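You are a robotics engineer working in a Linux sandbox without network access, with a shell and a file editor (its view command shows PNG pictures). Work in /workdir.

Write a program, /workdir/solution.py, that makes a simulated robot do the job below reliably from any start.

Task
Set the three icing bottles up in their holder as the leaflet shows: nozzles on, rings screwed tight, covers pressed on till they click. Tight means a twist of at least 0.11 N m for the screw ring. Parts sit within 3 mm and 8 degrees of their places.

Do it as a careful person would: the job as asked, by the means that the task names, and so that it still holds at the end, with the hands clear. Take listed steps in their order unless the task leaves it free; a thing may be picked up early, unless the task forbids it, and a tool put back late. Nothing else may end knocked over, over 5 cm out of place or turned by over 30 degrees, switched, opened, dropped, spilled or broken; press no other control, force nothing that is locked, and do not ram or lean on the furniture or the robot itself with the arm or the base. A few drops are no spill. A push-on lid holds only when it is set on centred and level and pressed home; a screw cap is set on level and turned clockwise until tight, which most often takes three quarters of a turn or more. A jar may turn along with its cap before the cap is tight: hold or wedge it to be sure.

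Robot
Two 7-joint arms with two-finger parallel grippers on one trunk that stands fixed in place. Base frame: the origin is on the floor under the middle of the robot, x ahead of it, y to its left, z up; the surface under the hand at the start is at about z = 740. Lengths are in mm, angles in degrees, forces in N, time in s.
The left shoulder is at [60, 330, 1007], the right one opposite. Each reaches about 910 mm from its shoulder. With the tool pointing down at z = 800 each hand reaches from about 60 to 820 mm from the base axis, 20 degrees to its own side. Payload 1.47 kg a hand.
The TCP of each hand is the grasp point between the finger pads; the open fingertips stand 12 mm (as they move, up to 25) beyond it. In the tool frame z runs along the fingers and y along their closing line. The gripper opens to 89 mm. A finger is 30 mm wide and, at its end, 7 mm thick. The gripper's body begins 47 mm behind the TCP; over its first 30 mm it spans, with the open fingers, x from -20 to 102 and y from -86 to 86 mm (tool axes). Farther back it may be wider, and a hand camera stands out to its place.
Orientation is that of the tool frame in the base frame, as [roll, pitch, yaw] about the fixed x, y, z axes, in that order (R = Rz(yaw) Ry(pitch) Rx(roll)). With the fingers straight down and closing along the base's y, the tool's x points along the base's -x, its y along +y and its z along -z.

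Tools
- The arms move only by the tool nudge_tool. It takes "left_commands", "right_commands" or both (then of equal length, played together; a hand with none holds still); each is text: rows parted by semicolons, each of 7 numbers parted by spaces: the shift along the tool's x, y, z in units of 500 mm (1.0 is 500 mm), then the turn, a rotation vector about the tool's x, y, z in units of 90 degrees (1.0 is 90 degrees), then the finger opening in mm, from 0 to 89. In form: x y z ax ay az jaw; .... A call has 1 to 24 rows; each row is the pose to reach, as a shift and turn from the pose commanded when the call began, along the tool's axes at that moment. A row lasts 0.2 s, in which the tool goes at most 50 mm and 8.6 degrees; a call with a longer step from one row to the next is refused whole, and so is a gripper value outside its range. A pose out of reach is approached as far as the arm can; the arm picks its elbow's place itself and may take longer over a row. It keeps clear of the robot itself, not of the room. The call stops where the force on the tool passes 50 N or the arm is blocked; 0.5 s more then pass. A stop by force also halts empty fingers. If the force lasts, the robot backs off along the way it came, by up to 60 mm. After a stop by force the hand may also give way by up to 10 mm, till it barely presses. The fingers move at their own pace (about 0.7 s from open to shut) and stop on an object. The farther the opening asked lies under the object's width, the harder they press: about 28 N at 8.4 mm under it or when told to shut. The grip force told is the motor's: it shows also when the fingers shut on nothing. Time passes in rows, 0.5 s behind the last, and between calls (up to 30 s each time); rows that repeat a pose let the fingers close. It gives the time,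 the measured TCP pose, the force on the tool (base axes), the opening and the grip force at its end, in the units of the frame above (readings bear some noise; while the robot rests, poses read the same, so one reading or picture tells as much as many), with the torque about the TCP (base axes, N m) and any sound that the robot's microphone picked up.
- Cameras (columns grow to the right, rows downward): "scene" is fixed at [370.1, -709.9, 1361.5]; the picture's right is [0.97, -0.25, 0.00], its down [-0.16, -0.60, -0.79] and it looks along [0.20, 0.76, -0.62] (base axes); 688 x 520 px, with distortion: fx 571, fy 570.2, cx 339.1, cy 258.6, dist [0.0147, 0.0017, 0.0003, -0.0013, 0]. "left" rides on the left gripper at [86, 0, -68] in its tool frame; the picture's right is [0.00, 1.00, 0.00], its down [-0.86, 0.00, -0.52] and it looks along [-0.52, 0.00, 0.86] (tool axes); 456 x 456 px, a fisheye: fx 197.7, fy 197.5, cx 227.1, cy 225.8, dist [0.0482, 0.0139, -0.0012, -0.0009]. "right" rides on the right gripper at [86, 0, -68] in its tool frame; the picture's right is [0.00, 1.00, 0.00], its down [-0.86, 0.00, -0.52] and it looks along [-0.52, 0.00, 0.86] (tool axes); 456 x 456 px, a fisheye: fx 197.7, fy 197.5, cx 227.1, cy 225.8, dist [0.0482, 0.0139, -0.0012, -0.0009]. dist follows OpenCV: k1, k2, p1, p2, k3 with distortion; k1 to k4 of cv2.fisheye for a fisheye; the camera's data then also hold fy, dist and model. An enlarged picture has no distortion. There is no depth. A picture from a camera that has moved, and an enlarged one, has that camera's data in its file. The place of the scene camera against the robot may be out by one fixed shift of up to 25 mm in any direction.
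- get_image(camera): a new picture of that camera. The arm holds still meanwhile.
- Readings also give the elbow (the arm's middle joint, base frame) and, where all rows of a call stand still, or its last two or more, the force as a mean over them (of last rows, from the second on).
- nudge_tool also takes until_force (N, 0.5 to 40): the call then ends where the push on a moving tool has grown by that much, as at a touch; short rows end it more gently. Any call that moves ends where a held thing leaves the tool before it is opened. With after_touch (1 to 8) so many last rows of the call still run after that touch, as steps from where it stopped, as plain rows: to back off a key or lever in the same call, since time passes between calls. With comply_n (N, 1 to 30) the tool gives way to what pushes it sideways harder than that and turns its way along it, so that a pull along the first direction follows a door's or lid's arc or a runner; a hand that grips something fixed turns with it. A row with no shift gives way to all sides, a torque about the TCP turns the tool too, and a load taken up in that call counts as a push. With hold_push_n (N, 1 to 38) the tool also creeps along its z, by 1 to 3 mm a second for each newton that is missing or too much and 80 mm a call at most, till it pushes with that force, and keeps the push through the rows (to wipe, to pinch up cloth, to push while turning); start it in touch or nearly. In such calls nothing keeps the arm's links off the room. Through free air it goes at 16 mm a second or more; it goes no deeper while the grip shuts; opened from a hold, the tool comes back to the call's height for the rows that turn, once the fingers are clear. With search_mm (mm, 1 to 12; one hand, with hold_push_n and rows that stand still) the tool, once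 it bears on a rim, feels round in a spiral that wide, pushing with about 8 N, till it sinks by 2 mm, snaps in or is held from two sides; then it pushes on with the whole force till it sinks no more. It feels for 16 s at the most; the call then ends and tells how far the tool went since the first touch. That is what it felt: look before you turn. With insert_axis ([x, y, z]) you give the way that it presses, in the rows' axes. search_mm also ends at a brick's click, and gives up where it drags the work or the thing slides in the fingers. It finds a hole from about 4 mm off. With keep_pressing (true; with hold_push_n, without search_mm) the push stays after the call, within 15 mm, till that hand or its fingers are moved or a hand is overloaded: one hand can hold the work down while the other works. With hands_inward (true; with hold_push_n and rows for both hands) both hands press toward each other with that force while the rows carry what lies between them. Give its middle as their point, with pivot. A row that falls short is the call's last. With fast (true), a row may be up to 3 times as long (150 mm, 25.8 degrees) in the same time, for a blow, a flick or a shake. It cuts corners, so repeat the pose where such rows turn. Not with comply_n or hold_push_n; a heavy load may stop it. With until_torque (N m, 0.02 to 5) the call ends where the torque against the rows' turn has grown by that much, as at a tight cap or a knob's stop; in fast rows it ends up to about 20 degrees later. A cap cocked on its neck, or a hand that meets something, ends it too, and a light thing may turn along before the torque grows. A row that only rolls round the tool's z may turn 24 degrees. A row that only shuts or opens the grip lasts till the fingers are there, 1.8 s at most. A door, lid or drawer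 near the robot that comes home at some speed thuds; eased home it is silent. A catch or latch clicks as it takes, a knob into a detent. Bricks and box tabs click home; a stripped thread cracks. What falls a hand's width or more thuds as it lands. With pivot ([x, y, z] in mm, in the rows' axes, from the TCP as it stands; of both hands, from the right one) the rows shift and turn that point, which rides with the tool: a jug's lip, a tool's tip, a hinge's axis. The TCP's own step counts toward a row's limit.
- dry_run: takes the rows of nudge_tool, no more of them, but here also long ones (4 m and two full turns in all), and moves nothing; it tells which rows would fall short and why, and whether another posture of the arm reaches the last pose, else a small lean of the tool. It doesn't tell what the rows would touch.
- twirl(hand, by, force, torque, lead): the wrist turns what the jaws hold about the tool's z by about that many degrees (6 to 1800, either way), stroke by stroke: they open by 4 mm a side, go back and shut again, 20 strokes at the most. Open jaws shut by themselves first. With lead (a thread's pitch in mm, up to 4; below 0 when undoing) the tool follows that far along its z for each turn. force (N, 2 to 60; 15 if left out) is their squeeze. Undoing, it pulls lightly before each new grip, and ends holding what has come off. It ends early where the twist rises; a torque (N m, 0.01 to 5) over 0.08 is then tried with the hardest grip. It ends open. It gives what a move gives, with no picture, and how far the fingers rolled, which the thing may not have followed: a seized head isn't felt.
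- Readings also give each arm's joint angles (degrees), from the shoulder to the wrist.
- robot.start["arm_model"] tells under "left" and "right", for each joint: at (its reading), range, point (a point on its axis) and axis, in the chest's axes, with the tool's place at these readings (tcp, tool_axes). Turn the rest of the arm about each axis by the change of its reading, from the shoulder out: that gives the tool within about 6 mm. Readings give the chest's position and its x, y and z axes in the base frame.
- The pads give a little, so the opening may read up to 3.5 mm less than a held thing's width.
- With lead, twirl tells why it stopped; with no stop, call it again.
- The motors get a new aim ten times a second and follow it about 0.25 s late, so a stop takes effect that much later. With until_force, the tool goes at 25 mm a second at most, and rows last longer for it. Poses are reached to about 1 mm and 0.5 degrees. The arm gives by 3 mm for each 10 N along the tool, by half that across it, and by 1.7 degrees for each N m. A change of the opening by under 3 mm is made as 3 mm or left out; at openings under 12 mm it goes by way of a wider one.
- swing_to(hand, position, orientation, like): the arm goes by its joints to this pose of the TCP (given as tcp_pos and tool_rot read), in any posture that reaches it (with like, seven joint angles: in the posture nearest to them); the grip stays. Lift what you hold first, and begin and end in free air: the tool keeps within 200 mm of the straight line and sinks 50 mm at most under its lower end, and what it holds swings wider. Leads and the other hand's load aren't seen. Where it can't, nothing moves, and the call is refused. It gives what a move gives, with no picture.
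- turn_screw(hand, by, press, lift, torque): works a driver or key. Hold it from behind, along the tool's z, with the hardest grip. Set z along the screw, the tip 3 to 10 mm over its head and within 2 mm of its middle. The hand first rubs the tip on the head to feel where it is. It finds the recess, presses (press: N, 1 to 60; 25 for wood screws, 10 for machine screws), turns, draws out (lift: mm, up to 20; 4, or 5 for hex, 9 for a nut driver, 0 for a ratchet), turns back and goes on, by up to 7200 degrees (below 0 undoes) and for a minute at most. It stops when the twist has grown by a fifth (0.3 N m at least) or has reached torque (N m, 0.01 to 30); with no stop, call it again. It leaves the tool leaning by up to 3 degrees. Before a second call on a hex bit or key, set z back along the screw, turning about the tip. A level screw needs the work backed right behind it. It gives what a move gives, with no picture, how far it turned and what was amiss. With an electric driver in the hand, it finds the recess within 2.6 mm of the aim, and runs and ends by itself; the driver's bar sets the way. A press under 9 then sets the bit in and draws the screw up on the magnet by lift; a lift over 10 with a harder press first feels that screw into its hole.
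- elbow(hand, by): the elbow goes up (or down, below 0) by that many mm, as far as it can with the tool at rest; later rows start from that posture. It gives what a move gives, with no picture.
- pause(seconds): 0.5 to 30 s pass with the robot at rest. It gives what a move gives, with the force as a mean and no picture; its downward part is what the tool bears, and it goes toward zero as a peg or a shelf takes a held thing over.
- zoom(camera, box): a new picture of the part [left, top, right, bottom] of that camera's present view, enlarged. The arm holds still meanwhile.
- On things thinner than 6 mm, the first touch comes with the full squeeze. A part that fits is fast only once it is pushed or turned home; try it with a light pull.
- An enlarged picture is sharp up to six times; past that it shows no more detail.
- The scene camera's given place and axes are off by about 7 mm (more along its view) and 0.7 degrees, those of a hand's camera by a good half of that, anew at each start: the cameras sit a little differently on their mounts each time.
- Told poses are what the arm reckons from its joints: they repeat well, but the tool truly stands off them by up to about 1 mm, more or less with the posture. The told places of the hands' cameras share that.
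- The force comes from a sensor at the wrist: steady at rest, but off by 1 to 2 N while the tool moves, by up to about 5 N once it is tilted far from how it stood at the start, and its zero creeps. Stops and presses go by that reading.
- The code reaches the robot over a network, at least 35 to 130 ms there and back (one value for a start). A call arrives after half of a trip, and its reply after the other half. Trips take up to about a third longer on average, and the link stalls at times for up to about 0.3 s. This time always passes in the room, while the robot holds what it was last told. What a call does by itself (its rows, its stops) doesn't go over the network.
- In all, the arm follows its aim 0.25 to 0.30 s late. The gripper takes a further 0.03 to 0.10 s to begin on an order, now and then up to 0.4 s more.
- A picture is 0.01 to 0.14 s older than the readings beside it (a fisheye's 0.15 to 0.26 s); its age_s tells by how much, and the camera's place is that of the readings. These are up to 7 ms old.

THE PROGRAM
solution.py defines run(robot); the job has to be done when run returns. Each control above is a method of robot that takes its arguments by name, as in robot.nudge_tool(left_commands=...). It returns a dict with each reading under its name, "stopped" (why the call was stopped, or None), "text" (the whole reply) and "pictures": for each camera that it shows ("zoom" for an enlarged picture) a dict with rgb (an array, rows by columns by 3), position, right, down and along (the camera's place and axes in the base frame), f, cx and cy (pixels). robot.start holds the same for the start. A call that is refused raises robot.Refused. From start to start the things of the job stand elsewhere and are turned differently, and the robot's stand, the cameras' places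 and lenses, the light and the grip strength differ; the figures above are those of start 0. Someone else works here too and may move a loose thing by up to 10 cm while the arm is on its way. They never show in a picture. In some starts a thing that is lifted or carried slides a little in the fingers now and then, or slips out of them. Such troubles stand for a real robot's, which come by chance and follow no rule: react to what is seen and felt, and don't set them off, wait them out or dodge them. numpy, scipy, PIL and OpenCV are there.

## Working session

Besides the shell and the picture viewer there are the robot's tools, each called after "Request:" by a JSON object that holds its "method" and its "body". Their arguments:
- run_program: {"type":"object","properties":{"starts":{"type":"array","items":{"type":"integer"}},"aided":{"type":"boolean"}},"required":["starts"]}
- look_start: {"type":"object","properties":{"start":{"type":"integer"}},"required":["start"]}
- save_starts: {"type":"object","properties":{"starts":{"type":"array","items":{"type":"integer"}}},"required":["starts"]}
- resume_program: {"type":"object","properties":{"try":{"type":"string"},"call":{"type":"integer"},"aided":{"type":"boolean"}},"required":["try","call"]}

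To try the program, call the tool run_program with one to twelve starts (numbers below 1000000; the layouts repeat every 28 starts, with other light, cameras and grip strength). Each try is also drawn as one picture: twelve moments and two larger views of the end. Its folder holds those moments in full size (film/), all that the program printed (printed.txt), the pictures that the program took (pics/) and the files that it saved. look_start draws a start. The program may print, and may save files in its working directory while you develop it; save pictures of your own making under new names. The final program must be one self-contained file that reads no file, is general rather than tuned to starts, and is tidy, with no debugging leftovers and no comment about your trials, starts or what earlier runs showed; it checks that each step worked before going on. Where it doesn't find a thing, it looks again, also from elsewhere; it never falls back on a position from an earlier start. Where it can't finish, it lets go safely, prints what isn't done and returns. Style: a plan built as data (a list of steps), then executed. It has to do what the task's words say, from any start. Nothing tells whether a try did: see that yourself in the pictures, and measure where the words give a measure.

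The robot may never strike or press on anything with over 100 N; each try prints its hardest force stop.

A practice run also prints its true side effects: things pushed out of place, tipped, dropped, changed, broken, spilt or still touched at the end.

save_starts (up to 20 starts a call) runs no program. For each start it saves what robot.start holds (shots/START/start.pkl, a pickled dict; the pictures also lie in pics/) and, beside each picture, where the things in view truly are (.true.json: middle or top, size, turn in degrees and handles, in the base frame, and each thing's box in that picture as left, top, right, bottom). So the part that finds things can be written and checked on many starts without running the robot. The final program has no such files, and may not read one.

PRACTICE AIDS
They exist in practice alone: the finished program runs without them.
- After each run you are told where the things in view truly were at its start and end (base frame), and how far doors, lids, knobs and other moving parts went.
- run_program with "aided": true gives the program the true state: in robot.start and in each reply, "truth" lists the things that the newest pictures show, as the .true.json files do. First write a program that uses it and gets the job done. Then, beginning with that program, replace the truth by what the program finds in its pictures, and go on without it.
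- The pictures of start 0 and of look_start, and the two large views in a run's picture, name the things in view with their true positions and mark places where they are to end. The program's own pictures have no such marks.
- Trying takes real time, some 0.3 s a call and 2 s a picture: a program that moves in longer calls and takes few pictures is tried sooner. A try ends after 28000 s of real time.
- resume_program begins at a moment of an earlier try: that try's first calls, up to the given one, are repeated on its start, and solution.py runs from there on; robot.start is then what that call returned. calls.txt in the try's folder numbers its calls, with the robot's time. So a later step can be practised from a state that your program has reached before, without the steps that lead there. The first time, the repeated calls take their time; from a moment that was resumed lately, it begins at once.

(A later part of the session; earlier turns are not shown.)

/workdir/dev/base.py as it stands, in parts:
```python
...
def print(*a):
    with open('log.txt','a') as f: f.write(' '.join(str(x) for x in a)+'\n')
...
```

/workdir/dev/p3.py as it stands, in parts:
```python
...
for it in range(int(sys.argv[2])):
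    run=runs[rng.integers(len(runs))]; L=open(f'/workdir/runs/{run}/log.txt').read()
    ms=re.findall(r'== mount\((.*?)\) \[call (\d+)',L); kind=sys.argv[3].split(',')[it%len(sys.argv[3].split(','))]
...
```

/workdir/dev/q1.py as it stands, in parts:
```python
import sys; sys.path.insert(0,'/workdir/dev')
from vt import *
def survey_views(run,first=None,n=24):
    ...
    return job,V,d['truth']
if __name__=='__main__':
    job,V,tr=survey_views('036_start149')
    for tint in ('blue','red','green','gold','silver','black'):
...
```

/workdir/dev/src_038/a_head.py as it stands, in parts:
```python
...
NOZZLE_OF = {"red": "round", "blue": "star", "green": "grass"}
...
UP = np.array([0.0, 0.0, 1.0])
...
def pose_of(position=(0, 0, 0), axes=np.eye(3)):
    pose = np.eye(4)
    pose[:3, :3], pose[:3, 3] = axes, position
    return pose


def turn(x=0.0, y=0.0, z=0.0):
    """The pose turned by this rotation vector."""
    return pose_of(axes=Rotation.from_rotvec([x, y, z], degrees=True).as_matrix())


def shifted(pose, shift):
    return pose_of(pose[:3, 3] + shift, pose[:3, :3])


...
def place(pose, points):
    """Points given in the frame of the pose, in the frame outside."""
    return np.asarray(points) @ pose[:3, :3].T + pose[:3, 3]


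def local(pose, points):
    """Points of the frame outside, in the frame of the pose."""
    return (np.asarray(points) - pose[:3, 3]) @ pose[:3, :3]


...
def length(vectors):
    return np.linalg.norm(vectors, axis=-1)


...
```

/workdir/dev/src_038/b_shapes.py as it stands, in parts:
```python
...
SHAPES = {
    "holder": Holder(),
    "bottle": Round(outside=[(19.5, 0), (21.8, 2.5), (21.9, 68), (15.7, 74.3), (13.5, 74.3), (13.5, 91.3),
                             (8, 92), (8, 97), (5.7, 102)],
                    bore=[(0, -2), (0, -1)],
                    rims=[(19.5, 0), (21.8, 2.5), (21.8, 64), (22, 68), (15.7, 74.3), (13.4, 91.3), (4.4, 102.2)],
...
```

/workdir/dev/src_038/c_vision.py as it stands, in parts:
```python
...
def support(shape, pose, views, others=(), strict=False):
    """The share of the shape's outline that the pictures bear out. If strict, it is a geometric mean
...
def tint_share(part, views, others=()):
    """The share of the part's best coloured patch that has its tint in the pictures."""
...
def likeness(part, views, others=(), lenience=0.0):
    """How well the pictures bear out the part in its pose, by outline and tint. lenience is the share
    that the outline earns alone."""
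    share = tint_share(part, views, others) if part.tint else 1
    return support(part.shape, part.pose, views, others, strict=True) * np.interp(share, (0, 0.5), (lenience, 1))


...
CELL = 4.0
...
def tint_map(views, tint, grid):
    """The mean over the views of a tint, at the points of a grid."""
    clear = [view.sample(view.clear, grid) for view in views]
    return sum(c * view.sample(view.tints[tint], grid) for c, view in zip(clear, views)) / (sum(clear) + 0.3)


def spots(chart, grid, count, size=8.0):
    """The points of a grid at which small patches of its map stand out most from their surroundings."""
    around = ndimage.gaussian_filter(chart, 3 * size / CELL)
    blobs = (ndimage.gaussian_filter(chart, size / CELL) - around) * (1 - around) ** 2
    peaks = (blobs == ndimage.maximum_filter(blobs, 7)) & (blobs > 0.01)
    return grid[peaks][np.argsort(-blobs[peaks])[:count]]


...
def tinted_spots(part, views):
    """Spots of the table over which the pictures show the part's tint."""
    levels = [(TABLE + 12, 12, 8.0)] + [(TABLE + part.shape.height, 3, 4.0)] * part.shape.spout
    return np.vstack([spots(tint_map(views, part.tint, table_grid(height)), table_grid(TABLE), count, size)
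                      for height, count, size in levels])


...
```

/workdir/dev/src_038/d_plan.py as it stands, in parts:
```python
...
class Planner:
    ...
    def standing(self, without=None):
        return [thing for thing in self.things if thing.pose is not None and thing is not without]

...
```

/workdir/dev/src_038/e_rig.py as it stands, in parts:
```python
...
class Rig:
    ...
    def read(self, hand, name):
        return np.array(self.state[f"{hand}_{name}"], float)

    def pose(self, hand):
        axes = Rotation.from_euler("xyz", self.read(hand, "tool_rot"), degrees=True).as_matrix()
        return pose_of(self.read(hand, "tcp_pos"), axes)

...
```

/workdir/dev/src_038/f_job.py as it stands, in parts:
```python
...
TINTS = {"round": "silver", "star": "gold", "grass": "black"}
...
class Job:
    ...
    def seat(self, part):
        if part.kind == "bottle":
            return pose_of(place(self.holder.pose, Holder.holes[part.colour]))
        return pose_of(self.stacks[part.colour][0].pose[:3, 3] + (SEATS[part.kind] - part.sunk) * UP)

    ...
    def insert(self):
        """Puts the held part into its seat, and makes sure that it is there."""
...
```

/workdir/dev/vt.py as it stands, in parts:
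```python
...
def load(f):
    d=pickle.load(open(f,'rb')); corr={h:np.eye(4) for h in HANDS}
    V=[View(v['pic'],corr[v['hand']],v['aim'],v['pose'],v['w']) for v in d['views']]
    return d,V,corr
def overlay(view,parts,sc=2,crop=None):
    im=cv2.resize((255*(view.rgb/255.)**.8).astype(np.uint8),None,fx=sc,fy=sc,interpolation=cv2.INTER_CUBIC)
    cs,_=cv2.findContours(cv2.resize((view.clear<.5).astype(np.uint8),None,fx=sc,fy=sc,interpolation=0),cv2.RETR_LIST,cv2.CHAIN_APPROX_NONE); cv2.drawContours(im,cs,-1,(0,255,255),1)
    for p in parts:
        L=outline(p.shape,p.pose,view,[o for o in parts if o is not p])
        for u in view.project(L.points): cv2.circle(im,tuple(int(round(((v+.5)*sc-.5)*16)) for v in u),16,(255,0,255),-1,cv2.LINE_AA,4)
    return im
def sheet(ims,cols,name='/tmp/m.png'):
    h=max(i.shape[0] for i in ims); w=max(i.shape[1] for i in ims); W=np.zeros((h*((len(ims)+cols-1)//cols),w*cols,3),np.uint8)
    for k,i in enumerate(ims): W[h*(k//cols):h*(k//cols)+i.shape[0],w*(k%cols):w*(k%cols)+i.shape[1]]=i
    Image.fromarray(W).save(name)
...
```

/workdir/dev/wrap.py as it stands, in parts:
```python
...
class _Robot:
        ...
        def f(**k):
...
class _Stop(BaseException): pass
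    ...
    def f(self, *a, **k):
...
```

```bash
cd /workdir && for s in 158 159 165 167 162 168; do echo $s; grep -h "== take_stock\|ODD" runs/038_start$s/log.txt | head -7 | tr '\n' ';'; echo; done; cat > dev/q5.py <<'E'
import sys; sys.path.insert(0,'/workdir/dev')
from q1 import *
import re
def after(run,text):
    s=open(f'/workdir/runs/{run}/log.txt').read(); return [int(x) for x in re.findall(r'== take_stock\(\) \[call (\d+)',s[s.index(text):])]
if __name__=='__main__':
  for run,text,c in (('038_start158','ODD red ring','red'),('038_start159','ODD green ring','green'),('038_start165','ODD blue ring','blue'),('038_start167','ODD green ring','green')):
    job,V,tr=survey_views(run,after(run,text)[0])
    b,n,r,cv=job.stacks[c]
    b.pose=job.seat(b); 
    print(run,'ring vs seat',(r.pose[:3,3]-job.seat(r)[:3,3]).round(1))
    n.pose=pose_of((*r.pose[:2,3],838)); oth=job.planner.standing(n)
    print('   nozzle strict %.2f loose %.2f tint %.2f'%(support(n.shape,n.pose,V,oth,True),support(n.shape,n.pose,V,oth),tint_share(n,V,oth)),'bottle %.2f'%likeness(b,V,job.planner.standing(b),.5),flush=True)
  job,V,tr=survey_views('036_start149'); b,n,r,cv=job.stacks['blue']; r.pose=job.seat(r)
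  for k in NOZZLE_OF.values():
    m=replace(n,kind=k,tint=TINTS[k],shape=None,pose=job.seat(n)); oth=job.planner.standing(n)
    print('absent',k,'strict %.2f loose %.2f tint %.2f'%(support(m.shape,m.pose,V,oth,True),support(m.shape,m.pose,V,oth),tint_share(m,V,oth)))
E
python3 dev/q5.py
```

```text
158
== take_stock() [call 0, t=0];  ODD red ring on own;== take_stock() [call 148, t=208];== take_stock() [call 193, t=280];== take_stock() [call 201, t=292];== take_stock() [call 209, t=304];
159
== take_stock() [call 0, t=0];  ODD red bottle on blue;== take_stock() [call 44, t=69];== take_stock() [call 185, t=274];  ODD green ring on own;== take_stock() [call 376, t=574];== take_stock() [call 421, t=649];
165
== take_stock() [call 0, t=0];  ODD red bottle lean 65;== take_stock() [call 43, t=69];== take_stock() [call 76, t=96];  ODD blue ring on own;== take_stock() [call 301, t=474];== take_stock() [call 345, t=543];
167
== take_stock() [call 0, t=0];  ODD grass nozzle lean 45;== take_stock() [call 129, t=191];  ODD green ring on own upside;== take_stock() [call 377, t=629];== take_stock() [call 429, t=714];
162
== take_stock() [call 0, t=0];== take_stock() [call 37, t=58];  ODD blue bottle lean 65;== take_stock() [call 107, t=169];== take_stock() [call 140, t=197];== take_stock() [call 178, t=295];== take_stock() [call 212, t=324];
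168
== take_stock() [call 0, t=0];  ODD red bottle on blue slant;== take_stock() [call 43, t=67];== take_stock() [call 76, t=96];== take_stock() [call 109, t=154];== take_stock() [call 142, t=214];== take_stock() [call 175, t=273];
038_start158 ring vs seat [-0.2  0.9  0.9]
   nozzle strict 0.26 loose 0.33 tint 0.20 bottle 0.44
038_start159 ring vs seat [-0.7 -0.3  0.8]
   nozzle strict 0.31 loose 0.42 tint 0.33 bottle 0.40
038_start165 ring vs seat [ 0.8 -0.4  0.8]
   nozzle strict 0.26 loose 0.31 tint 0.74 bottle 0.32
038_start167 ring vs seat [-0.1 -0.4 14.5]
   nozzle strict 0.45 loose 0.51 tint 0.00 bottle 0.45
absent round strict 0.07 loose 0.10 tint 0.04
absent star strict 0.06 loose 0.10 tint 0.00
absent grass strict 0.06 loose 0.07 tint 0.03
```

```bash
cd /workdir && cat > dev/q6.py <<'E'
import sys; sys.path.insert(0,'/workdir/dev')
from q5 import *
CASES=[('038_start162','ODD blue bottle','blue'),('038_start168','ODD red bottle','red'),('038_start165','ODD red bottle','red')]
def true_bottle(tr):
    t=[t for t in tr if t['name']=='icing bottle' and t['tilt']>20][0]
    T=turn(z=t['yaw'])@turn(y=t['tilt']); return shifted(T,np.array(t['centre'])-place(T,SHAPES['bottle'].middle))
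if __name__=='__main__':
  ims=[]
  for run,text,c in CASES:
    for first in after(run,text)[:2]:
        job,V,tr=survey_views(run,first); b=job.stacks[c][0]
        trs=[pickle.load(open(f,'rb'))['truth'] for f in sorted(glob.glob(f'runs/{run}/view*.pkl')) if first<=int(f[-8:-4])<first+34]
        T=true_bottle([t for tr in trs for t in tr]); b.pose=T
        grid = place(job.holder.pose, np.moveaxis(np.mgrid[-172:173:CELL, -88:89:CELL, 8:150:CELL], 0, -1))
        print(run,first,'like %.2f'%likeness(b,V,job.planner.standing(b)),'in holder',local(job.holder.pose,b.middle).round())
        print('   3d',local(T,spots(tint_map(V,c,grid),grid,4)).round().astype(int).tolist())
        sp=tinted_spots(b,V); d=length((sp-b.middle)[:,:2]); print('   table',[(int(i),local(T,sp[i]+22*UP).round().astype(int).tolist()) for i in np.flatnonzero(d<70)],flush=True)
    ims+=[cv2.resize(overlay(V[k],[b],1),(400,400)) for k in (2,5,14,17)]
  sheet(ims,4)
E
python3 dev/q6.py
```

```text
038_start162 107 like 0.06 in holder [ 44. -72.  35.]
   3d [[-26, -20, -73], [21, -33, 97], [-95, 9, 32], [-17, 8, 55]]
   table [(3, [27, -29, 94]), (4, [11, 38, 43])]
038_start162 140 like 0.06 in holder [ 44. -72.  35.]
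   3d [[-30, -20, -72], [-142, -83, -27], [21, -33, 97], [38, -139, 194]]
   table [(4, [26, -30, 91]), (5, [12, 39, 47])]
038_start168 43 like 0.06 in holder [28. -3. 54.]
   3d [[22, 113, 14], [-19, 4, 50], [6, 44, 49], [-96, -11, 55]]
   table [(5, [32, 18, 48]), (7, [33, 63, 51])]
038_start168 76 like 0.07 in holder [28. -3. 54.]
   3d [[22, 113, 15], [-82, -37, 113], [-22, 4, 55], [-1, 44, 55]]
   table [(5, [32, 22, 49]), (11, [27, -38, 27])]
038_start165 43 like 0.05 in holder [99. 72. 35.]
   3d [[63, 115, 219], [2, -15, 62], [-78, 8, 61], [-49, 34, -11]]
   table [(5, [16, -41, 57])]
038_start165 76 like 0.06 in holder [99. 72. 35.]
   3d [[60, 115, 224], [-11, -16, 58], [-77, -1, 48], [-119, 19, 48]]
   table [(4, [14, -45, 53])]
```

View /tmp/m.png

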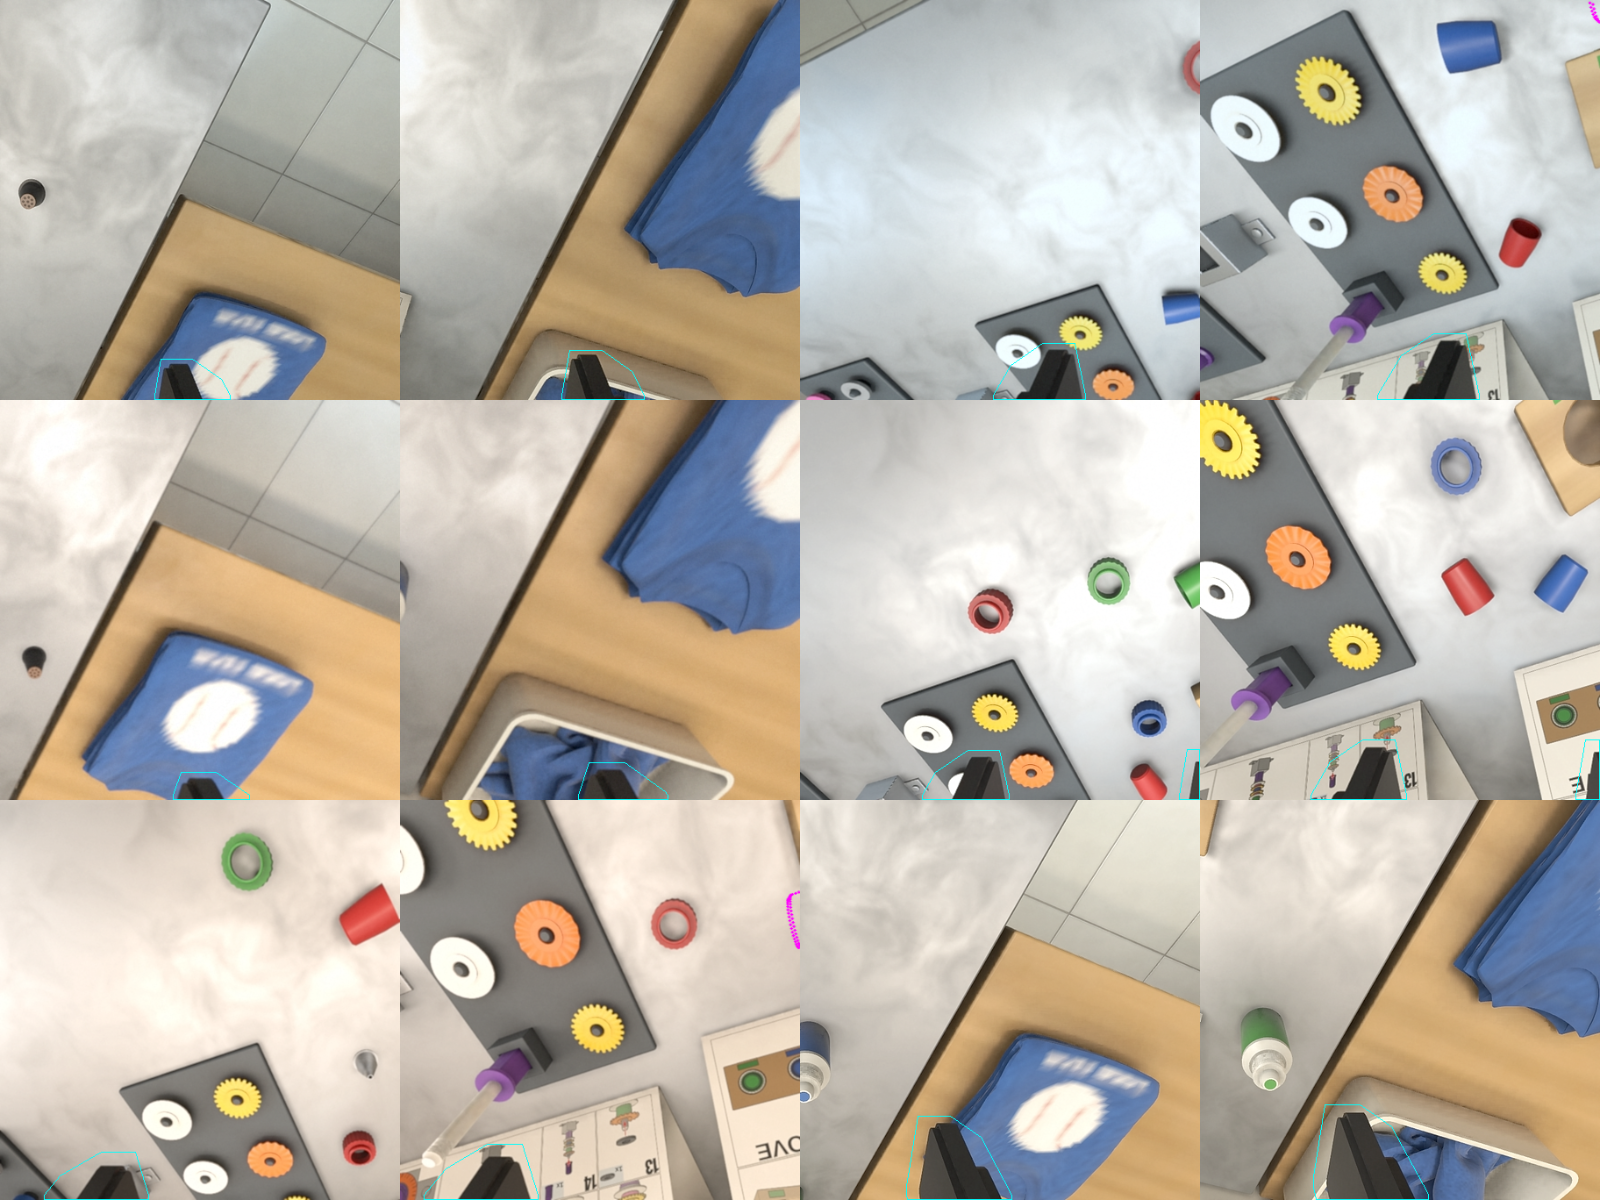

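```bash
cd /workdir && cp dev/final_034.py solution.py && wc -l solution.py src/*.py && diff -r dev/src_034 src | head -400
```

```text
  1765 solution.py
    89 src/a_head.py
   243 src/b_shapes.py
   372 src/c_vision.py
    59 src/d_arm.py
   327 src/d_plan.py
   141 src/e_rig.py
   584 src/f_job.py
  3580 total
diff -r dev/src_034/c_vision.py src/c_vision.py
274,276c274,275
< def table_map(views, tint, height):
<     """The mean over the views of a tint, laid onto a level plane."""
<     grid = table_grid(height)
---
> def tint_map(views, tint, grid):
>     """The mean over the views of a tint, at the points of a grid."""
281,282c280,281
< def spots(chart, height, count, size=8.0):
<     """The places where small patches of a table map stand out most from their surroundings."""
---
> def spots(chart, grid, count, size=8.0):
>     """The points of a grid at which small patches of its map stand out most from their surroundings."""
286c285
<     return table_grid(height)[peaks][np.argsort(-blobs[peaks])[:count]]
---
>     return grid[peaks][np.argsort(-blobs[peaks])[:count]]
291,293c290,291
<     height = TABLE + 2 * Holder.half[2]
<     charts = {colour: ndimage.gaussian_filter(table_map(views, colour, height), 1.2)
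<               for colour in COLOURS}
---
>     grid = table_grid(TABLE + 2 * Holder.half[2])
>     charts = {colour: ndimage.gaussian_filter(tint_map(views, colour, grid), 1.2) for colour in COLOURS}
295c293
<     for spot, heading in product(spots(charts["blue"], height, 10, 5.0), range(0, 360, 3)):
---
>     for spot, heading in product(spots(charts["blue"], grid, 10, 5.0), range(0, 360, 3)):
313c311,312
<     return np.vstack([spots(table_map(views, part.tint, height), TABLE, count, size) for height, count, size in levels])
---
>     return np.vstack([spots(tint_map(views, part.tint, table_grid(height)), table_grid(TABLE), count, size)
>                       for height, count, size in levels])
348a348,372
> 
> 
> def leans(step, most=180):
>     """Turns that lean an axis every way, about so many degrees apart."""
>     return [turn(*place(turn(z=heading), (tilt, 0, 0))) for tilt in range(0, most + 1, step)
>             for heading in np.linspace(0, 360, 1 + int(355 / step * np.sin(np.radians(tilt))), endpoint=False)]
> 
> 
> def find_caught(part, holder, views, others):
>     """How a part may be caught on the holder or on a bottle, at any slant: the best score and pose."""
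>     grid = place(holder.pose, np.moveaxis(np.mgrid[-172:173:CELL, -88:89:CELL, 8:150:CELL], 0, -1))
>     patch, found = pose_of(np.mean(part.shape.paint) * UP), [(0.0, None)]
>     holes = [place(holder.pose @ patch, hole) for hole in Holder.holes.values() if part.kind == "bottle"]
>     for spot in (*spots(tint_map(views, part.tint, grid), grid, 4), *holes):
>         near = [view for view in views if view.shows(spot[None])[0]]
>         trial = replace(part, pose=pose_of(spot - patch[:3, 3]))
>         for turns, step in ((leans(20), 2.5), (leans(6, 18), 1.5)):
>             poses = [trial.pose @ patch @ lean @ np.linalg.inv(patch) for lean in turns]
>             trial.pose = refit(trial, poses, step * (np.indices((9, 9, 9)).T.reshape(81, 9, 3) - 4), ANY_WAY,
>                                near, others)[1]
>         core = trial.middle + 0.93 * (trial.points - trial.middle)
>         clash = np.any([core[:, 2] < TABLE, *(other.shape.contains(local(other.pose, core)) for other in others)], 0)
>         found.append((likeness(trial, near, others) * (1 - clash.mean()) * 0.75 ** part.misses_near(trial.middle),
>                       trial.pose))
>     return max(found, key=lambda find: find[0])
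diff -r dev/src_034/d_plan.py src/d_plan.py
257a258,265
>     def aside(self, part):
>         """How to take the part and where to put it, to have it out of the way."""
>         ways = [(self.transfer(part, goal), goal) for spot in self.free_spots(part, 3)
>                 for goal in self.stopovers(part, spot, part.shape.rests[:2])]
>         if not any(np.isfinite(stance.cost) for stance, _ in ways):
>             raise Trouble(f"no arm can take the {part} away")
>         return min(ways, key=lambda way: way[0].cost)
> 
diff -r dev/src_034/f_job.py src/f_job.py
20c20
< RECOGNISED = 0.27
---
> RECOGNISED, PLAIN = 0.27, 0.33
162c162
<         for part in lost:
---
>         for part in lost[::-1]:
193c193
<         return part.pose is not None and likeness(part, views, self.planner.standing(part)) > 0.33
---
>         return part.pose is not None and likeness(part, views, self.planner.standing(part)) > PLAIN
206,207c206,207
<         """Looks for a part that doesn't plainly lie on the table: on its bottle, then on the holder.
<         There it goes by outline alone, since metal mirrors the wood."""
---
>         """Looks for a part that doesn't plainly lie on the table: in its seat, then caught anywhere about
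>         the holder, then on its top. There it goes by outline alone, since metal mirrors the wood."""
209,212c209,218
<         if part is not due or not self.perches(part, views):
<             for found in find_all([replace(part, tint=None)], views, self.planner.standing(part), RECOGNISED,
<                                   upset=True, places=lambda *_: place(self.holder.pose, Holder.top_spots)):
<                 part.pose = found.pose
---
>         if (part is due and self.perches(part, views)) or part.sunk:
>             return
>         others = self.planner.standing(part)
>         score, pose = find_caught(part, self.holder, views, others)
>         if score > PLAIN:
>             part.pose = pose
>             return
>         for found in find_all([replace(part, tint=None)], views, others, RECOGNISED, upset=True,
>                               places=lambda *_: place(self.holder.pose, Holder.top_spots)):
>             part.pose = found.pose
368a375,382
>     def put_aside(self, part):
>         """Lifts a part off a bottle, which may disturb what is under it, and puts it on the table."""
>         stance, goal = self.planner.aside(part)
>         self.take(part, stance)
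>         self.rise()
>         self.lay_down(goal)
>         self.surveyed = False
> 
456c470,474
<         """Brings a part to its seat, or first to a place from which it can be brought there."""
---
>         """Brings a part to its seat, or first to a place from which it can be brought there. Whatever is
>         caught on a bottle has to come off before."""
>         for other in self.planner.standing():
>             if not other.mounted and other.middle[2] > TABLE + 80:
>                 return self.put_aside(other)
```

```bash
cd /workdir && cat src/f_job.py
```

```text
# ---------------------------------------------------------------- the job

TINTS = {"round": "silver", "star": "gold", "grass": "black"}
# Heights over a bottle's base: where a part comes to rest, and where it hovers, clear of what it goes
# onto. Then how far fastening draws it down.
SEATS = {"bottle": 0.0, "ring": 85.0, "cover": 98.0, **dict.fromkeys(TINTS, 92.0)}
HOVERS = {"bottle": 35.0, "ring": 137.0, "cover": 137.0, **dict.fromkeys(TINTS, 111.0)}
TRAVEL = {"ring": 7.5, "cover": 1.0}
# For the survey: the x, heading and lean of the hand, and the x that it looks at.
STATIONS = [(420, -160, 0, 440), (670, -160, 0, 700), (660, 0, 10, 730), (470, 0, 0, 440)]
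# For screwing: the hold, the push that keeps the bottle from turning, the longest stroke, the whole
# turn allowed, and the torque that ends the stage. Tight is 0.11 N m.
RUNNING_DOWN = (HOLDS["ring"], 15, 320, 2200, 0.06)
TIGHTENING = (COLLAR, 37, 30, 450, 0.17)
MOST_TORQUE = 0.25
PITCH = 2.0
HEADROOM = 55.0
RECOGNISED, PLAIN = 0.27, 0.33


class Job:
    """What is known of the things, and the actions on them. One hand works while the other waits."""

    def __init__(self, robot):
        self.rig = Rig(robot)
        self.holder = Part("holder", "wooden", None)
        self.stacks = {colour: [Part(kind, colour, TINTS.get(kind, colour))
                                for kind in ("bottle", NOZZLE_OF[colour], "ring", "cover")] for colour in COLOURS}
        self.parts = {(part.kind, part.colour): part for stack in self.stacks.values() for part in stack}
        self.planner = Planner(self.rig.arms, [self.holder, *self.parts.values()])
        self.hand = self.held = self.grip = None
        self.surveys, self.surveyed, self.inspected = 0, False, False

    @property
    def tool(self):
        return self.rig.pose(self.hand)

    @property
    def joints(self):
        return self.rig.read(self.hand, "joint angles")

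    def seat(self, part):
        if part.kind == "bottle":
            return pose_of(place(self.holder.pose, Holder.holes[part.colour]))
        return pose_of(self.stacks[part.colour][0].pose[:3, 3] + (SEATS[part.kind] - part.sunk) * UP)

    def stack_with(self, part):
        """The part and, if it is mounted, all else on its bottle."""
        return [other for other in self.stacks[part.colour] if other.mounted] if part.mounted else [part]

    def shift_to(self, thing, pose):
        """Notes that a thing is seen at this pose, and its stack with it. Heights stay as they are known."""
        thing.pose = shifted(pose, (thing.pose[2, 3] - pose[2, 3]) * UP)
        for other in self.stack_with(thing):
            other.pose = shifted(other.pose, (pose[:3, 3] - other.pose[:3, 3]) * (1, 1, 0))

    # ---- moving about

    def go(self, *goals, **options):
        stopped = self.rig.move(self.hand, *goals, **options)
        self.check_hold()
        if stopped and "until_force" not in options:
            raise Trouble(f"the arm was stopped: {stopped}")

    def check_hold(self):
        """Keeps track of the part in the hand, and notices when it is gone."""
        part = self.held
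        if part:
            part.pose = self.tool @ np.linalg.inv(self.grip)
            if abs(self.rig.read(self.hand, "grip_width") / HOLDS[part.kind].width - 1) > 0.22:
                self.held = None
                part.lose()
                raise Trouble(f"the {part} is not in the fingers as it should be")

    def overhead(self, pose, joints, headroom):
        """A stance over the pose, or a little nearer, with the arm and its load above all things."""
        arm, hang = self.rig.arms[self.hand], 0.0
        if self.held:
            hang = pose[2, 3] - place(pose @ np.linalg.inv(self.grip), self.held.shape.hull)[:, 2].min()
        lift = self.planner.lifts(self.hand, pose[None], joints[None], hang, self.held)[0] + headroom
        inward = unit((arm.shoulder - pose[:3, 3]) * (1, 1, 0))
        poses = [shifted(pose, max(lift, 0) * UP + pull * inward) for pull in range(0, 101, 25)]
        postures, reached = arm.inverse(poses, np.tile(joints, (len(poses), 1)))
        return Stance(self.hand, poses[reached.argmax()], postures[reached.argmax()])

    def rise(self):
        way = [self.overhead(self.tool, self.joints, headroom).pose for headroom in (0, HEADROOM)]
        if way[1][2, 3] > self.tool[2, 3] + 3:
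            self.go(*way)

    def park(self):
        self.rise()
        goal = park_pose(self.rig.arms[self.hand])
        if length(goal[:3, 3] - self.tool[:3, 3]) > 10:
            self.rig.swing(self.hand, goal)

    def engage(self, hand):
        if hand != self.hand:
            self.hand = HANDS[hand == "left"]
            self.park()
            self.hand = hand

    def travel(self, stance):
        """Brings the hand high over the stance; gives the pose from which it goes straight down."""
        self.engage(stance.hand)
        self.rise()
        via = self.overhead(stance.pose, stance.joints, HEADROOM)
        self.rig.swing(self.hand, via.pose, via.joints)
        self.check_hold()
        if length(self.tool[:3, 3] - via.pose[:3, 3]) > 8:
            raise Trouble("the arm did not arrive")
        return self.overhead(stance.pose, stance.joints, 0).pose

    def carry(self, goal, height):
        """Carries the held part to this height over the goal."""
        stance = self.planner.putting(self.hand, self.held, self.grip, goal, LEEWAY)
        if not np.isfinite(stance.cost):
            raise Trouble(f"the {self.held} can't be put down from this grip")
        hover = replace(stance, pose=shifted(stance.pose, height * UP))
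        way = self.planner.low_way(Stance(self.hand, self.tool, self.joints), hover, self.held)
        if way:
            self.go(way[0])
            self.go(*way[1:])
        if way and self.planner.arm_clear(self.hand, stance.pose, self.joints, self.held):
            self.go(hover.pose)
        else:
            self.go(self.travel(stance), hover.pose)

    # ---- looking

    def look(self, thing, margin=20):
        return self.rig.look(self.hand, thing.middle, thing.shape.size + margin)

    def survey(self):
        """Looks over the whole table with both hands, from other places each time."""
        jitter = place(turn(z=137 * self.surveys), (30 * min(self.surveys, 1), 0, 0))
        self.surveys += 1
        views = []
        for hand in HANDS if self.hand != "right" else HANDS[::-1]:
            self.engage(hand)
            self.rise()
            side = self.rig.arms[hand].side
            for x, heading, lean, aim in STATIONS:
                self.rig.swing(hand, tool_pose(jitter + (x, 10 + 200 * side, 1030), heading * side, lean))
                views += [self.rig.look(hand, np.array([aim, 10 + y * side, TABLE + 10]), 175) for y in (80, 320)]
                if self.holder.pose is not None:
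                    views.append(self.rig.look(hand, self.holder.middle + 70 * UP, 140))
        self.understand(views)

    def understand(self, views):
        """Finds out from the pictures of a survey where everything is."""
        self.locate_holder(views)
        for stack in self.stacks.values():
            for part in [part for part in stack[::-1] if part.mounted]:
                if self.sits(part, views) if part.sunk else self.perches(part, views):
                    break
                part.lose()
        lost = self.locate_loose(views)
        self.calibrate(views, (3, 2, 1, 0.5))
        for part in lost[::-1]:
            if part.lost_at is not None and not self.lies(part, views):
                self.track_down(part, views)
        self.planner.note_bounds()
        self.surveyed = True

    def calibrate(self, views, reaches):
        """Fits the known things, and how the cameras sit on their mounts, to all pictures at once."""
        marks = [thing for thing in self.planner.standing() if thing is self.stack_with(thing)[-1]]
        covered = [thing for thing in self.planner.standing() if thing not in marks]
        fit(marks, ON_TABLE, views, reaches, covered, camera_play=3)
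        for mark in marks:
            self.shift_to(mark, mark.pose)

    def locate_holder(self, views):
        """Finds the holder and what else is easy to see, with cameras that may be well off."""
        holder, mounted = self.holder, [part for part in self.parts.values() if part.mounted]
        holder.pose = find_holder(holder, views, mounted)
        for part in mounted:
            part.pose = self.seat(part)
        if self.planner.standing() == [holder]:
            find_all([part for part in self.parts.values() if part.kind in ("bottle", "ring")], views, [holder],
                     0.15, slack=SLACK)
        self.calibrate(views, (14, 10, 5, 2, 1, 0.5))
        if likeness(holder, views, mounted) < RECOGNISED:
            for correction in self.rig.corrections.values():
                correction[:] = np.eye(4)
            raise Trouble("the holder was not found")

    def lies(self, part, views):
        """Whether the pictures leave no doubt that the part lies where it is thought to."""
        return part.pose is not None and likeness(part, views, self.planner.standing(part)) > PLAIN

    def locate_loose(self, views):
        """Keeps the parts that lie where they did, and searches the table for the others, which it gives."""
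        lost = [part for part in self.parts.values() if not part.mounted and not self.lies(part, views)]
        for part in lost:
            part.lose()
        if self.surveys == 1:
            find_all(lost, views, self.planner.standing(), 0.3)
        find_all([part for part in lost if part.pose is None], views, self.planner.standing(), 0.22, upset=True)
        return lost

    def track_down(self, part, views):
        """Looks for a part that doesn't plainly lie on the table: in its seat, then caught anywhere about
        the holder, then on its top. There it goes by outline alone, since metal mirrors the wood."""
        due = next(other for other in self.stacks[part.colour] if not other.mounted)
        if (part is due and self.perches(part, views)) or part.sunk:
            return
        others = self.planner.standing(part)
        score, pose = find_caught(part, self.holder, views, others)
        if score > PLAIN:
            part.pose = pose
            return
        for found in find_all([replace(part, tint=None)], views, others, RECOGNISED, upset=True,
                              places=lambda *_: place(self.holder.pose, Holder.top_spots)):
            part.pose = found.pose

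    def sits(self, part, views):
        """Whether the pictures show a mounted part in its seat."""
        seat = self.seat(part)
        heights = np.arange(-TRAVEL["ring"], 1) + part.sunk if part.sunk and not part.fastened else [0]
        score, pose = refit(replace(part, pose=seat), [shifted(seat, z * UP) for z in heights], shift_table(5, 1),
                            freedom((1, 1, 0), (0, 0, 0)), views, self.planner.standing(part))
        if score > RECOGNISED:
            part.sunk, part.pose = part.sunk + seat[2, 3] - pose[2, 3], pose
            self.shift_to(part, pose)
        return score > RECOGNISED

    def perches(self, part, views):
        """Whether the pictures show the part on or about its seat. It counts as mounted only if it
        stands straight and low enough."""
        others, seat, nozzle = self.planner.standing(part), self.seat(part), self.stacks[part.colour][1]
        slants = [shifted(seat, tilt / 4 * UP) @ turn(z=heading) @ turn(y=tilt)
                  for tilt, heading in product((10, 24), range(0, 360, 45))]
        trial = replace(part, pose=seat)
        trial.pose = refit(trial, [seat, *slants], shift_table(8, 1), ANY_WAY, views, others)[1]
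        score = likeness(trial, views, others, 0.5)
        if part.kind == "cover":
            score -= likeness(nozzle, views, [other for other in others if other is not nozzle], 0.5)
        if score > 0.3:
            part.pose = trial.pose
            part.mounted = tilt_of(part.pose) < 6 and length(part.pose[:3, 3] - seat[:3, 3]) < 3.5
        if score > 0.3 and part.mounted:
            part.pose = seat
            self.shift_to(part, pose_of(trial.middle))
        return score > 0.3

    def refind(self, thing, view, allowed=7, least=RECOGNISED):
        """Corrects the place of a thing, which should be about where it was. Gives how much higher
        than it is known to be it seems in this view."""
        stack, ray = self.stack_with(thing), unit(thing.middle - view.eye)
        from_side, across = thing.mounted and ray[2] > -0.5, unit(np.cross(ray, UP))
        poses, play = swivels(thing, range(-16, 17, 8)), ON_TABLE
        if from_side or thing.fastened:
            poses, play = [shifted(thing.pose, depth * ray) for depth in np.arange(-4.5, 5, 1.5)], IN_SPACE
        score, pose = refit(replace(thing, shape=Pile(stack, thing)) if thing.mounted else thing, poses,
                            shift_table(allowed + 7, 1, across, UP if from_side else np.cross(UP, across)), play,
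                            [view], [other for other in self.planner.standing() if other not in stack])
        shift = place(pose, thing.shape.middle) - thing.middle
        if score < least or length(shift) > allowed:
            thing.missed_at.append(thing.middle)
            raise Trouble(f"the {thing} is not where it was")
        self.shift_to(thing, pose)
        return shift[2]

    def refit_held(self, view):
        """Finds how the part sits in the fingers, where it may have slid or turned; gives whether it was
        made out. The fingers hide much of it, so less will do if it is where it was."""
        part, axes = self.held, self.tool[:3, :3]
        pinched = place(part.pose, place(self.grip, 10 * UP) * UP)
        poses = [turned(part.pose, angle * axes[:, 1], pinched) for angle in range(-120, 121, 5)]
        score, pose = refit(part, poses, shift_table(16, 1, axes[:, 0], axes[:, 2]),
                            freedom((2, 0.5, 2), (1, 2, 1), axes), [view])
        unmoved = length(place(pose, part.shape.hull) - part.points).max() < 2.5
        if made_out := score > (0.12 if unmoved else 0.2):
            part.pose, self.grip = pose, np.linalg.inv(pose) @ self.tool
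        return made_out

    def glance(self, thing):
        """From high above, makes sure that a thing and its neighbours are still where they were."""
        view = self.rig.look(self.hand, thing.middle, 150)
        for other in self.planner.standing():
            if other.tint and not other.mounted and not other.misses_near(other.middle) and self.in_sight(other, view):
                self.refind(other, view, least=0.2)

    def in_sight(self, thing, view):
        """Whether most of the thing is in the view and not hidden."""
        seen = view.sample(view.clear, thing.points) > 0.5
        for other in self.planner.standing(thing):
            seen &= ~hidden(other.shape, other.pose, thing.points, view.eye) | (thing.mounted and not other.tint)
        return seen.mean() > 0.7

    # ---- handling

    def reach(self, part, stance, opening):
        """Brings the fingers down to the part, following it as the pictures show it. Gives how much too
        high they have stopped."""
        offset = np.linalg.inv(part.pose) @ stance.pose
        clear = self.travel(stance)
        if not part.mounted:
            self.glance(part)
        tips = place(stance.pose, [(x, 0, fingertip(opening)) for x in (-15, 15)])
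        height = max(other.points[:, 2].max() for other in self.stack_with(part)) + 12 - tips[:, 2].min()
        self.rig.jaws[self.hand] = opening
        self.go(clear, shifted(part.pose @ offset, height * UP))
        view = self.look(part)
        if opening or self.in_sight(part, view):
            self.refind(part, view)
        goal = part.pose @ offset
        self.go(shifted(goal, height * UP))
        self.rig.tare(self.hand)
        self.go(goal, stride=4.8, until_force=6)
        return self.tool[2, 3] - goal[2, 3]

    def take(self, part, stance):
        """Grips the part. Midway between the pads and still on the table, it shows up what is left of
        the camera's error."""
        if self.reach(part, stance, HOLDS[part.kind].opening) > 3:
            part.missed_at.append(part.middle)
            raise Trouble(f"the fingers met something over the {part}")
        self.rig.grip(self.hand, 0)
        across = self.tool[:3, 1]
        self.held, self.inspected, part.fastened, part.sunk = part, False, False, 0.0
        self.grip = np.linalg.inv(shifted(part.pose, -local(self.tool, part.middle)[1] * across)) @ self.tool
        self.check_hold()
        axes = np.column_stack([np.cross(across, UP), across, UP])
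        fit([part], freedom((3, 0.1, 0.2), (0.3, 0.3, 3), axes), [self.look(part)], (3, 2, 1, 0.5, 0.3), camera_play=1)
        self.grip = np.linalg.inv(part.pose) @ self.tool

    def shove(self, part):
        """Pushes a part that can't be gripped where it lies to where it has room."""
        stance, shift = self.planner.pushing(part)
        if self.reach(part, stance, 0) > 3:
            part.missed_at.append(part.middle)
            raise Trouble(f"the fingers met something beside the {part}")
        start = self.tool
        self.go(shifted(start, shift), stride=4.8, until_force=8)
        part.pose = shifted(part.pose, (self.tool - start)[:3, 3])
        self.go(shifted(self.tool, -5 * unit(shift)))
        self.rise()
        part.lose()
        self.surveyed = False

    def lower(self, goal, height):
        """Lines the held part up over the goal and lowers it till it touches; gives how high it is then."""
        if angle_between(self.held.pose[:3, 2], goal[:3, 2]) > 12:
            self.carry(goal, height)
        now, wanted, origin = self.held.pose[:3, 2], goal[:3, 2], self.held.pose[:3, 3]
        rotvec = unit(np.cross(now, wanted)) * angle_between(now, wanted)
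        tool = shifted(turned(self.tool, rotvec, origin), goal[:3, 3] - origin)
        self.go(shifted(tool, height * UP))
        self.rig.tare(self.hand)
        self.go(shifted(tool, -4 * UP), stride=2.4, until_force=4)
        return self.held.pose[2, 3] - goal[2, 3]

    def release(self):
        self.rig.bear(self.hand, 0)
        opening, self.held = HOLDS[self.held.kind].opening, None
        self.rig.grip(self.hand, opening)
        self.rise()

    def lay_down(self, goal):
        part = self.held
        self.carry(goal, 20)
        self.refit_held(self.look(part))
        self.lower(goal, 20)
        self.release()
        part.pose = goal
        view = self.look(part, 60)
        if self.in_sight(part, view):
            self.refind(part, view, 14)

    def put_aside(self, part):
        """Lifts a part off a bottle, which may disturb what is under it, and puts it on the table."""
        stance, goal = self.planner.aside(part)
        self.take(part, stance)
        self.rise()
        self.lay_down(goal)
        self.surveyed = False

    def insert(self):
        """Puts the held part into its seat, and makes sure that it is there."""
        part = self.held
        bottle, _, ring, _ = self.stacks[part.colour]
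        base = {"bottle": self.holder, "cover": ring}.get(part.kind, bottle)
        height = HOVERS[part.kind] - SEATS[part.kind]
        self.carry(self.seat(part), height)
        for _ in range(3):
            view = self.rig.look(self.hand, part.pose[:3, 3] - 5 * UP, 70)
            if not self.refit_held(view):
                raise Trouble(f"the {part} can't be made out in the fingers")
            higher = self.refind(base, view, 14)
            goal = shifted(self.seat(part), higher * UP)
            if self.settle(goal, self.lower(goal, height)):
                break
            self.rig.bear(self.hand, 0)
            self.go(shifted(self.tool, (goal[2, 3] + height - part.pose[2, 3]) * UP))
        else:
            raise Trouble(f"the {part} does not go into its seat")
        part.mounted = True
        self.release()
        self.shift_to(part, part.pose)
        part.pose = self.seat(part)
        view = self.look(part, 40)
        if self.in_sight(part, view) and not self.sits(part, [view]):
            raise Trouble(f"the {part} is not seen in its seat")

    def settle(self, goal, gap):
        """Works the held part, which has touched this high over the goal, into it; gives whether it is in.
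        A cover that had to feel for its way counts only once it has clicked."""
        part, missed = self.held, gap > 2
        if missed:
            down = -self.tool[2, :3]
            self.rig.play(self.hand, [self.tool] * 2, hold_push_n=8, search_mm=4, insert_axis=down.tolist())
            self.check_hold()
        if abs(part.pose[2, 3] - goal[2, 3]) > 3 and not self.rig.clicked:
            return False
        if part.kind == "cover":
            self.surveyed = self.click_home(part, 22)
            return part.fastened or not missed
        return True

    def click_home(self, cover, push):
        """Presses down with up to this force; a click since the hand came down means that the cover is fast."""
        self.rig.bear(self.hand, push, till_click=True)
        if self.rig.clicked:
            cover.fastened, cover.sunk = True, TRAVEL["cover"]
        return cover.fastened

    def stroke(self, ring, hold, push, angle):
        """Grips the ring, turns it under a push and lets go; gives the torque at the end."""
        if abs(self.rig.grip(self.hand, 0) - hold.width) > 3:
            raise Trouble(f"the {ring} is not in the fingers as it should be")
        self.rig.bear(self.hand, push)
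        limit = self.rig.twist(self.hand, ring.middle) + MOST_TORQUE
        stopped = self.rig.spin(self.hand, angle, ring.middle, until_torque=MOST_TORQUE)
        loaded = limit if stopped else self.rig.twist(self.hand, ring.middle)
        self.rig.bear(self.hand, 0)
        self.rig.grip(self.hand, hold.opening)
        if stopped and "torque" not in stopped:
            raise Trouble(f"the arm was stopped: {stopped}")
        return loaded - self.rig.twist(self.hand, ring.middle)

    def drive(self, ring, hold, push, longest, allowed, wanted):
        """Turns the ring stroke by stroke till the torque is as wanted; gives whether it got there."""
        stance, angle = self.planner.sweep(ring, hold)
        angle = min(angle, longest)
        if self.reach(ring, stance, hold.opening) > 2.5:
            raise Trouble(f"the {ring} stands too high")
        start = self.tool
        for _ in range(int(allowed / angle) + 1):
            if firm := self.stroke(ring, hold, push, angle) > wanted:
                break
            done = (heading_of(start[:3, 1]) - heading_of(self.tool[:3, 1]) + 10) % 360 - 10
            sinking = min(PITCH * done / 360, TRAVEL["ring"] - ring.sunk)
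            ring.sunk += sinking
            ring.pose, start = self.seat(ring), shifted(start, -sinking * UP)
            self.rig.spin(self.hand, -done, ring.middle)
            self.go(start)
        ring.sunk = TRAVEL["ring"]
        ring.pose = self.seat(ring)
        self.rise()
        return firm

    # ---- the actions of the plan

    def mount(self, part):
        """Brings a part to its seat, or first to a place from which it can be brought there. Whatever is
        caught on a bottle has to come off before."""
        for other in self.planner.standing():
            if not other.mounted and other.middle[2] > TABLE + 80:
                return self.put_aside(other)
        if part.pose is None:
            raise Trouble(f"the {part} was not found")
        seat = self.seat(part)
        route = part.misses_near(part.middle) != 2 and self.planner.route(part, seat)
        if not route:
            return self.shove(part)
        stance, goal = route
        self.take(part, stance)
        return self.insert() if goal is seat else self.lay_down(goal)

    def screw(self, ring):
        """Turns the ring down by its body, then tightens it by its collar."""
        self.drive(ring, *RUNNING_DOWN)
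        ring.fastened = self.drive(ring, *TIGHTENING)
        if not ring.fastened:
            raise Trouble(f"the {ring} does not get tight")

    def press(self, cover):
        """Presses a cover home with the tips of the shut fingers."""
        self.reach(cover, self.planner.sweep(cover, COVER_TOP)[0], 0)
        self.click_home(cover, 36)
        self.rig.bear(self.hand, 0)
        self.rise()
        if not cover.fastened:
            raise Trouble(f"the {cover} does not click")

    def inspect(self, _):
        self.survey()
        self.inspected = True

    def let_go(self):
        """Frees the hand: what it holds goes back onto the table."""
        part = self.held
        if part:
            self.rig.bear(self.hand, 0)
            for goal in islice(self.planner.refuges(self.hand, part, self.grip), 4):
                with suppress(Trouble):
                    self.lay_down(goal)
                if not self.held:
                    return
            raise Trouble(f"the {part} can't be put down")
        if self.hand and self.rig.jaws[self.hand] == 0:
            self.rig.grip(self.hand, self.rig.read(self.hand, "grip_width") + 14)

    def take_stock(self):
        self.let_go()
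        self.survey()

    def withdraw(self):
        self.let_go()
        self.park()


# ---------------------------------------------------------------- the plan

@dataclass(frozen=True)
class Step:
    """An action of the job on a part, and the state that it brings about."""

    action: str
    result: str
    kind: str = None
    colour: str = None

    def __str__(self):
        return " ".join(filter(None, (self.action, self.colour, self.kind)))


PLAN = [
    *(Step("mount", "mounted", "bottle", colour) for colour in COLOURS),
    *(Step("mount", "mounted", NOZZLE_OF[colour], colour) for colour in COLOURS),
    *(Step(action, result, "ring", colour) for colour in COLOURS
      for action, result in (("mount", "mounted"), ("screw", "fastened"))),
    *(Step(action, result, "cover", colour) for colour in COLOURS
      for action, result in (("mount", "mounted"), ("press", "fastened"))),
    Step("inspect", "inspected"),
]
ATTEMPTS = 12


def run(robot):
    job, attempts = Job(robot), Counter()

    def subject(step):
        return job.parts.get((step.kind, step.colour), job)

    def undone():
        return [step for step in PLAN if not getattr(subject(step), step.result)]

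    def next_step():
        given_up = {step.colour for step in undone() if attempts[step] >= ATTEMPTS}
        return next((step for step in undone() if step.colour not in given_up), None)

    def attempt(label, action, *arguments):
        try:
            action(*arguments)
            return True
        except (Trouble, ValueError) as trouble:
            print(f"{label}: {trouble}")
            job.surveyed = False
            return False

    while step := next_step():
        if job.surveyed:
            attempts[step] += 1
            attempt(step, getattr(job, step.action), subject(step))
        elif not any(attempt("taking stock", job.take_stock) for _ in range(3)):
            break
    attempt("withdrawing", job.withdraw)
    print("Not done: " + ", ".join(map(str, undone())) if undone() else "All done.")
```

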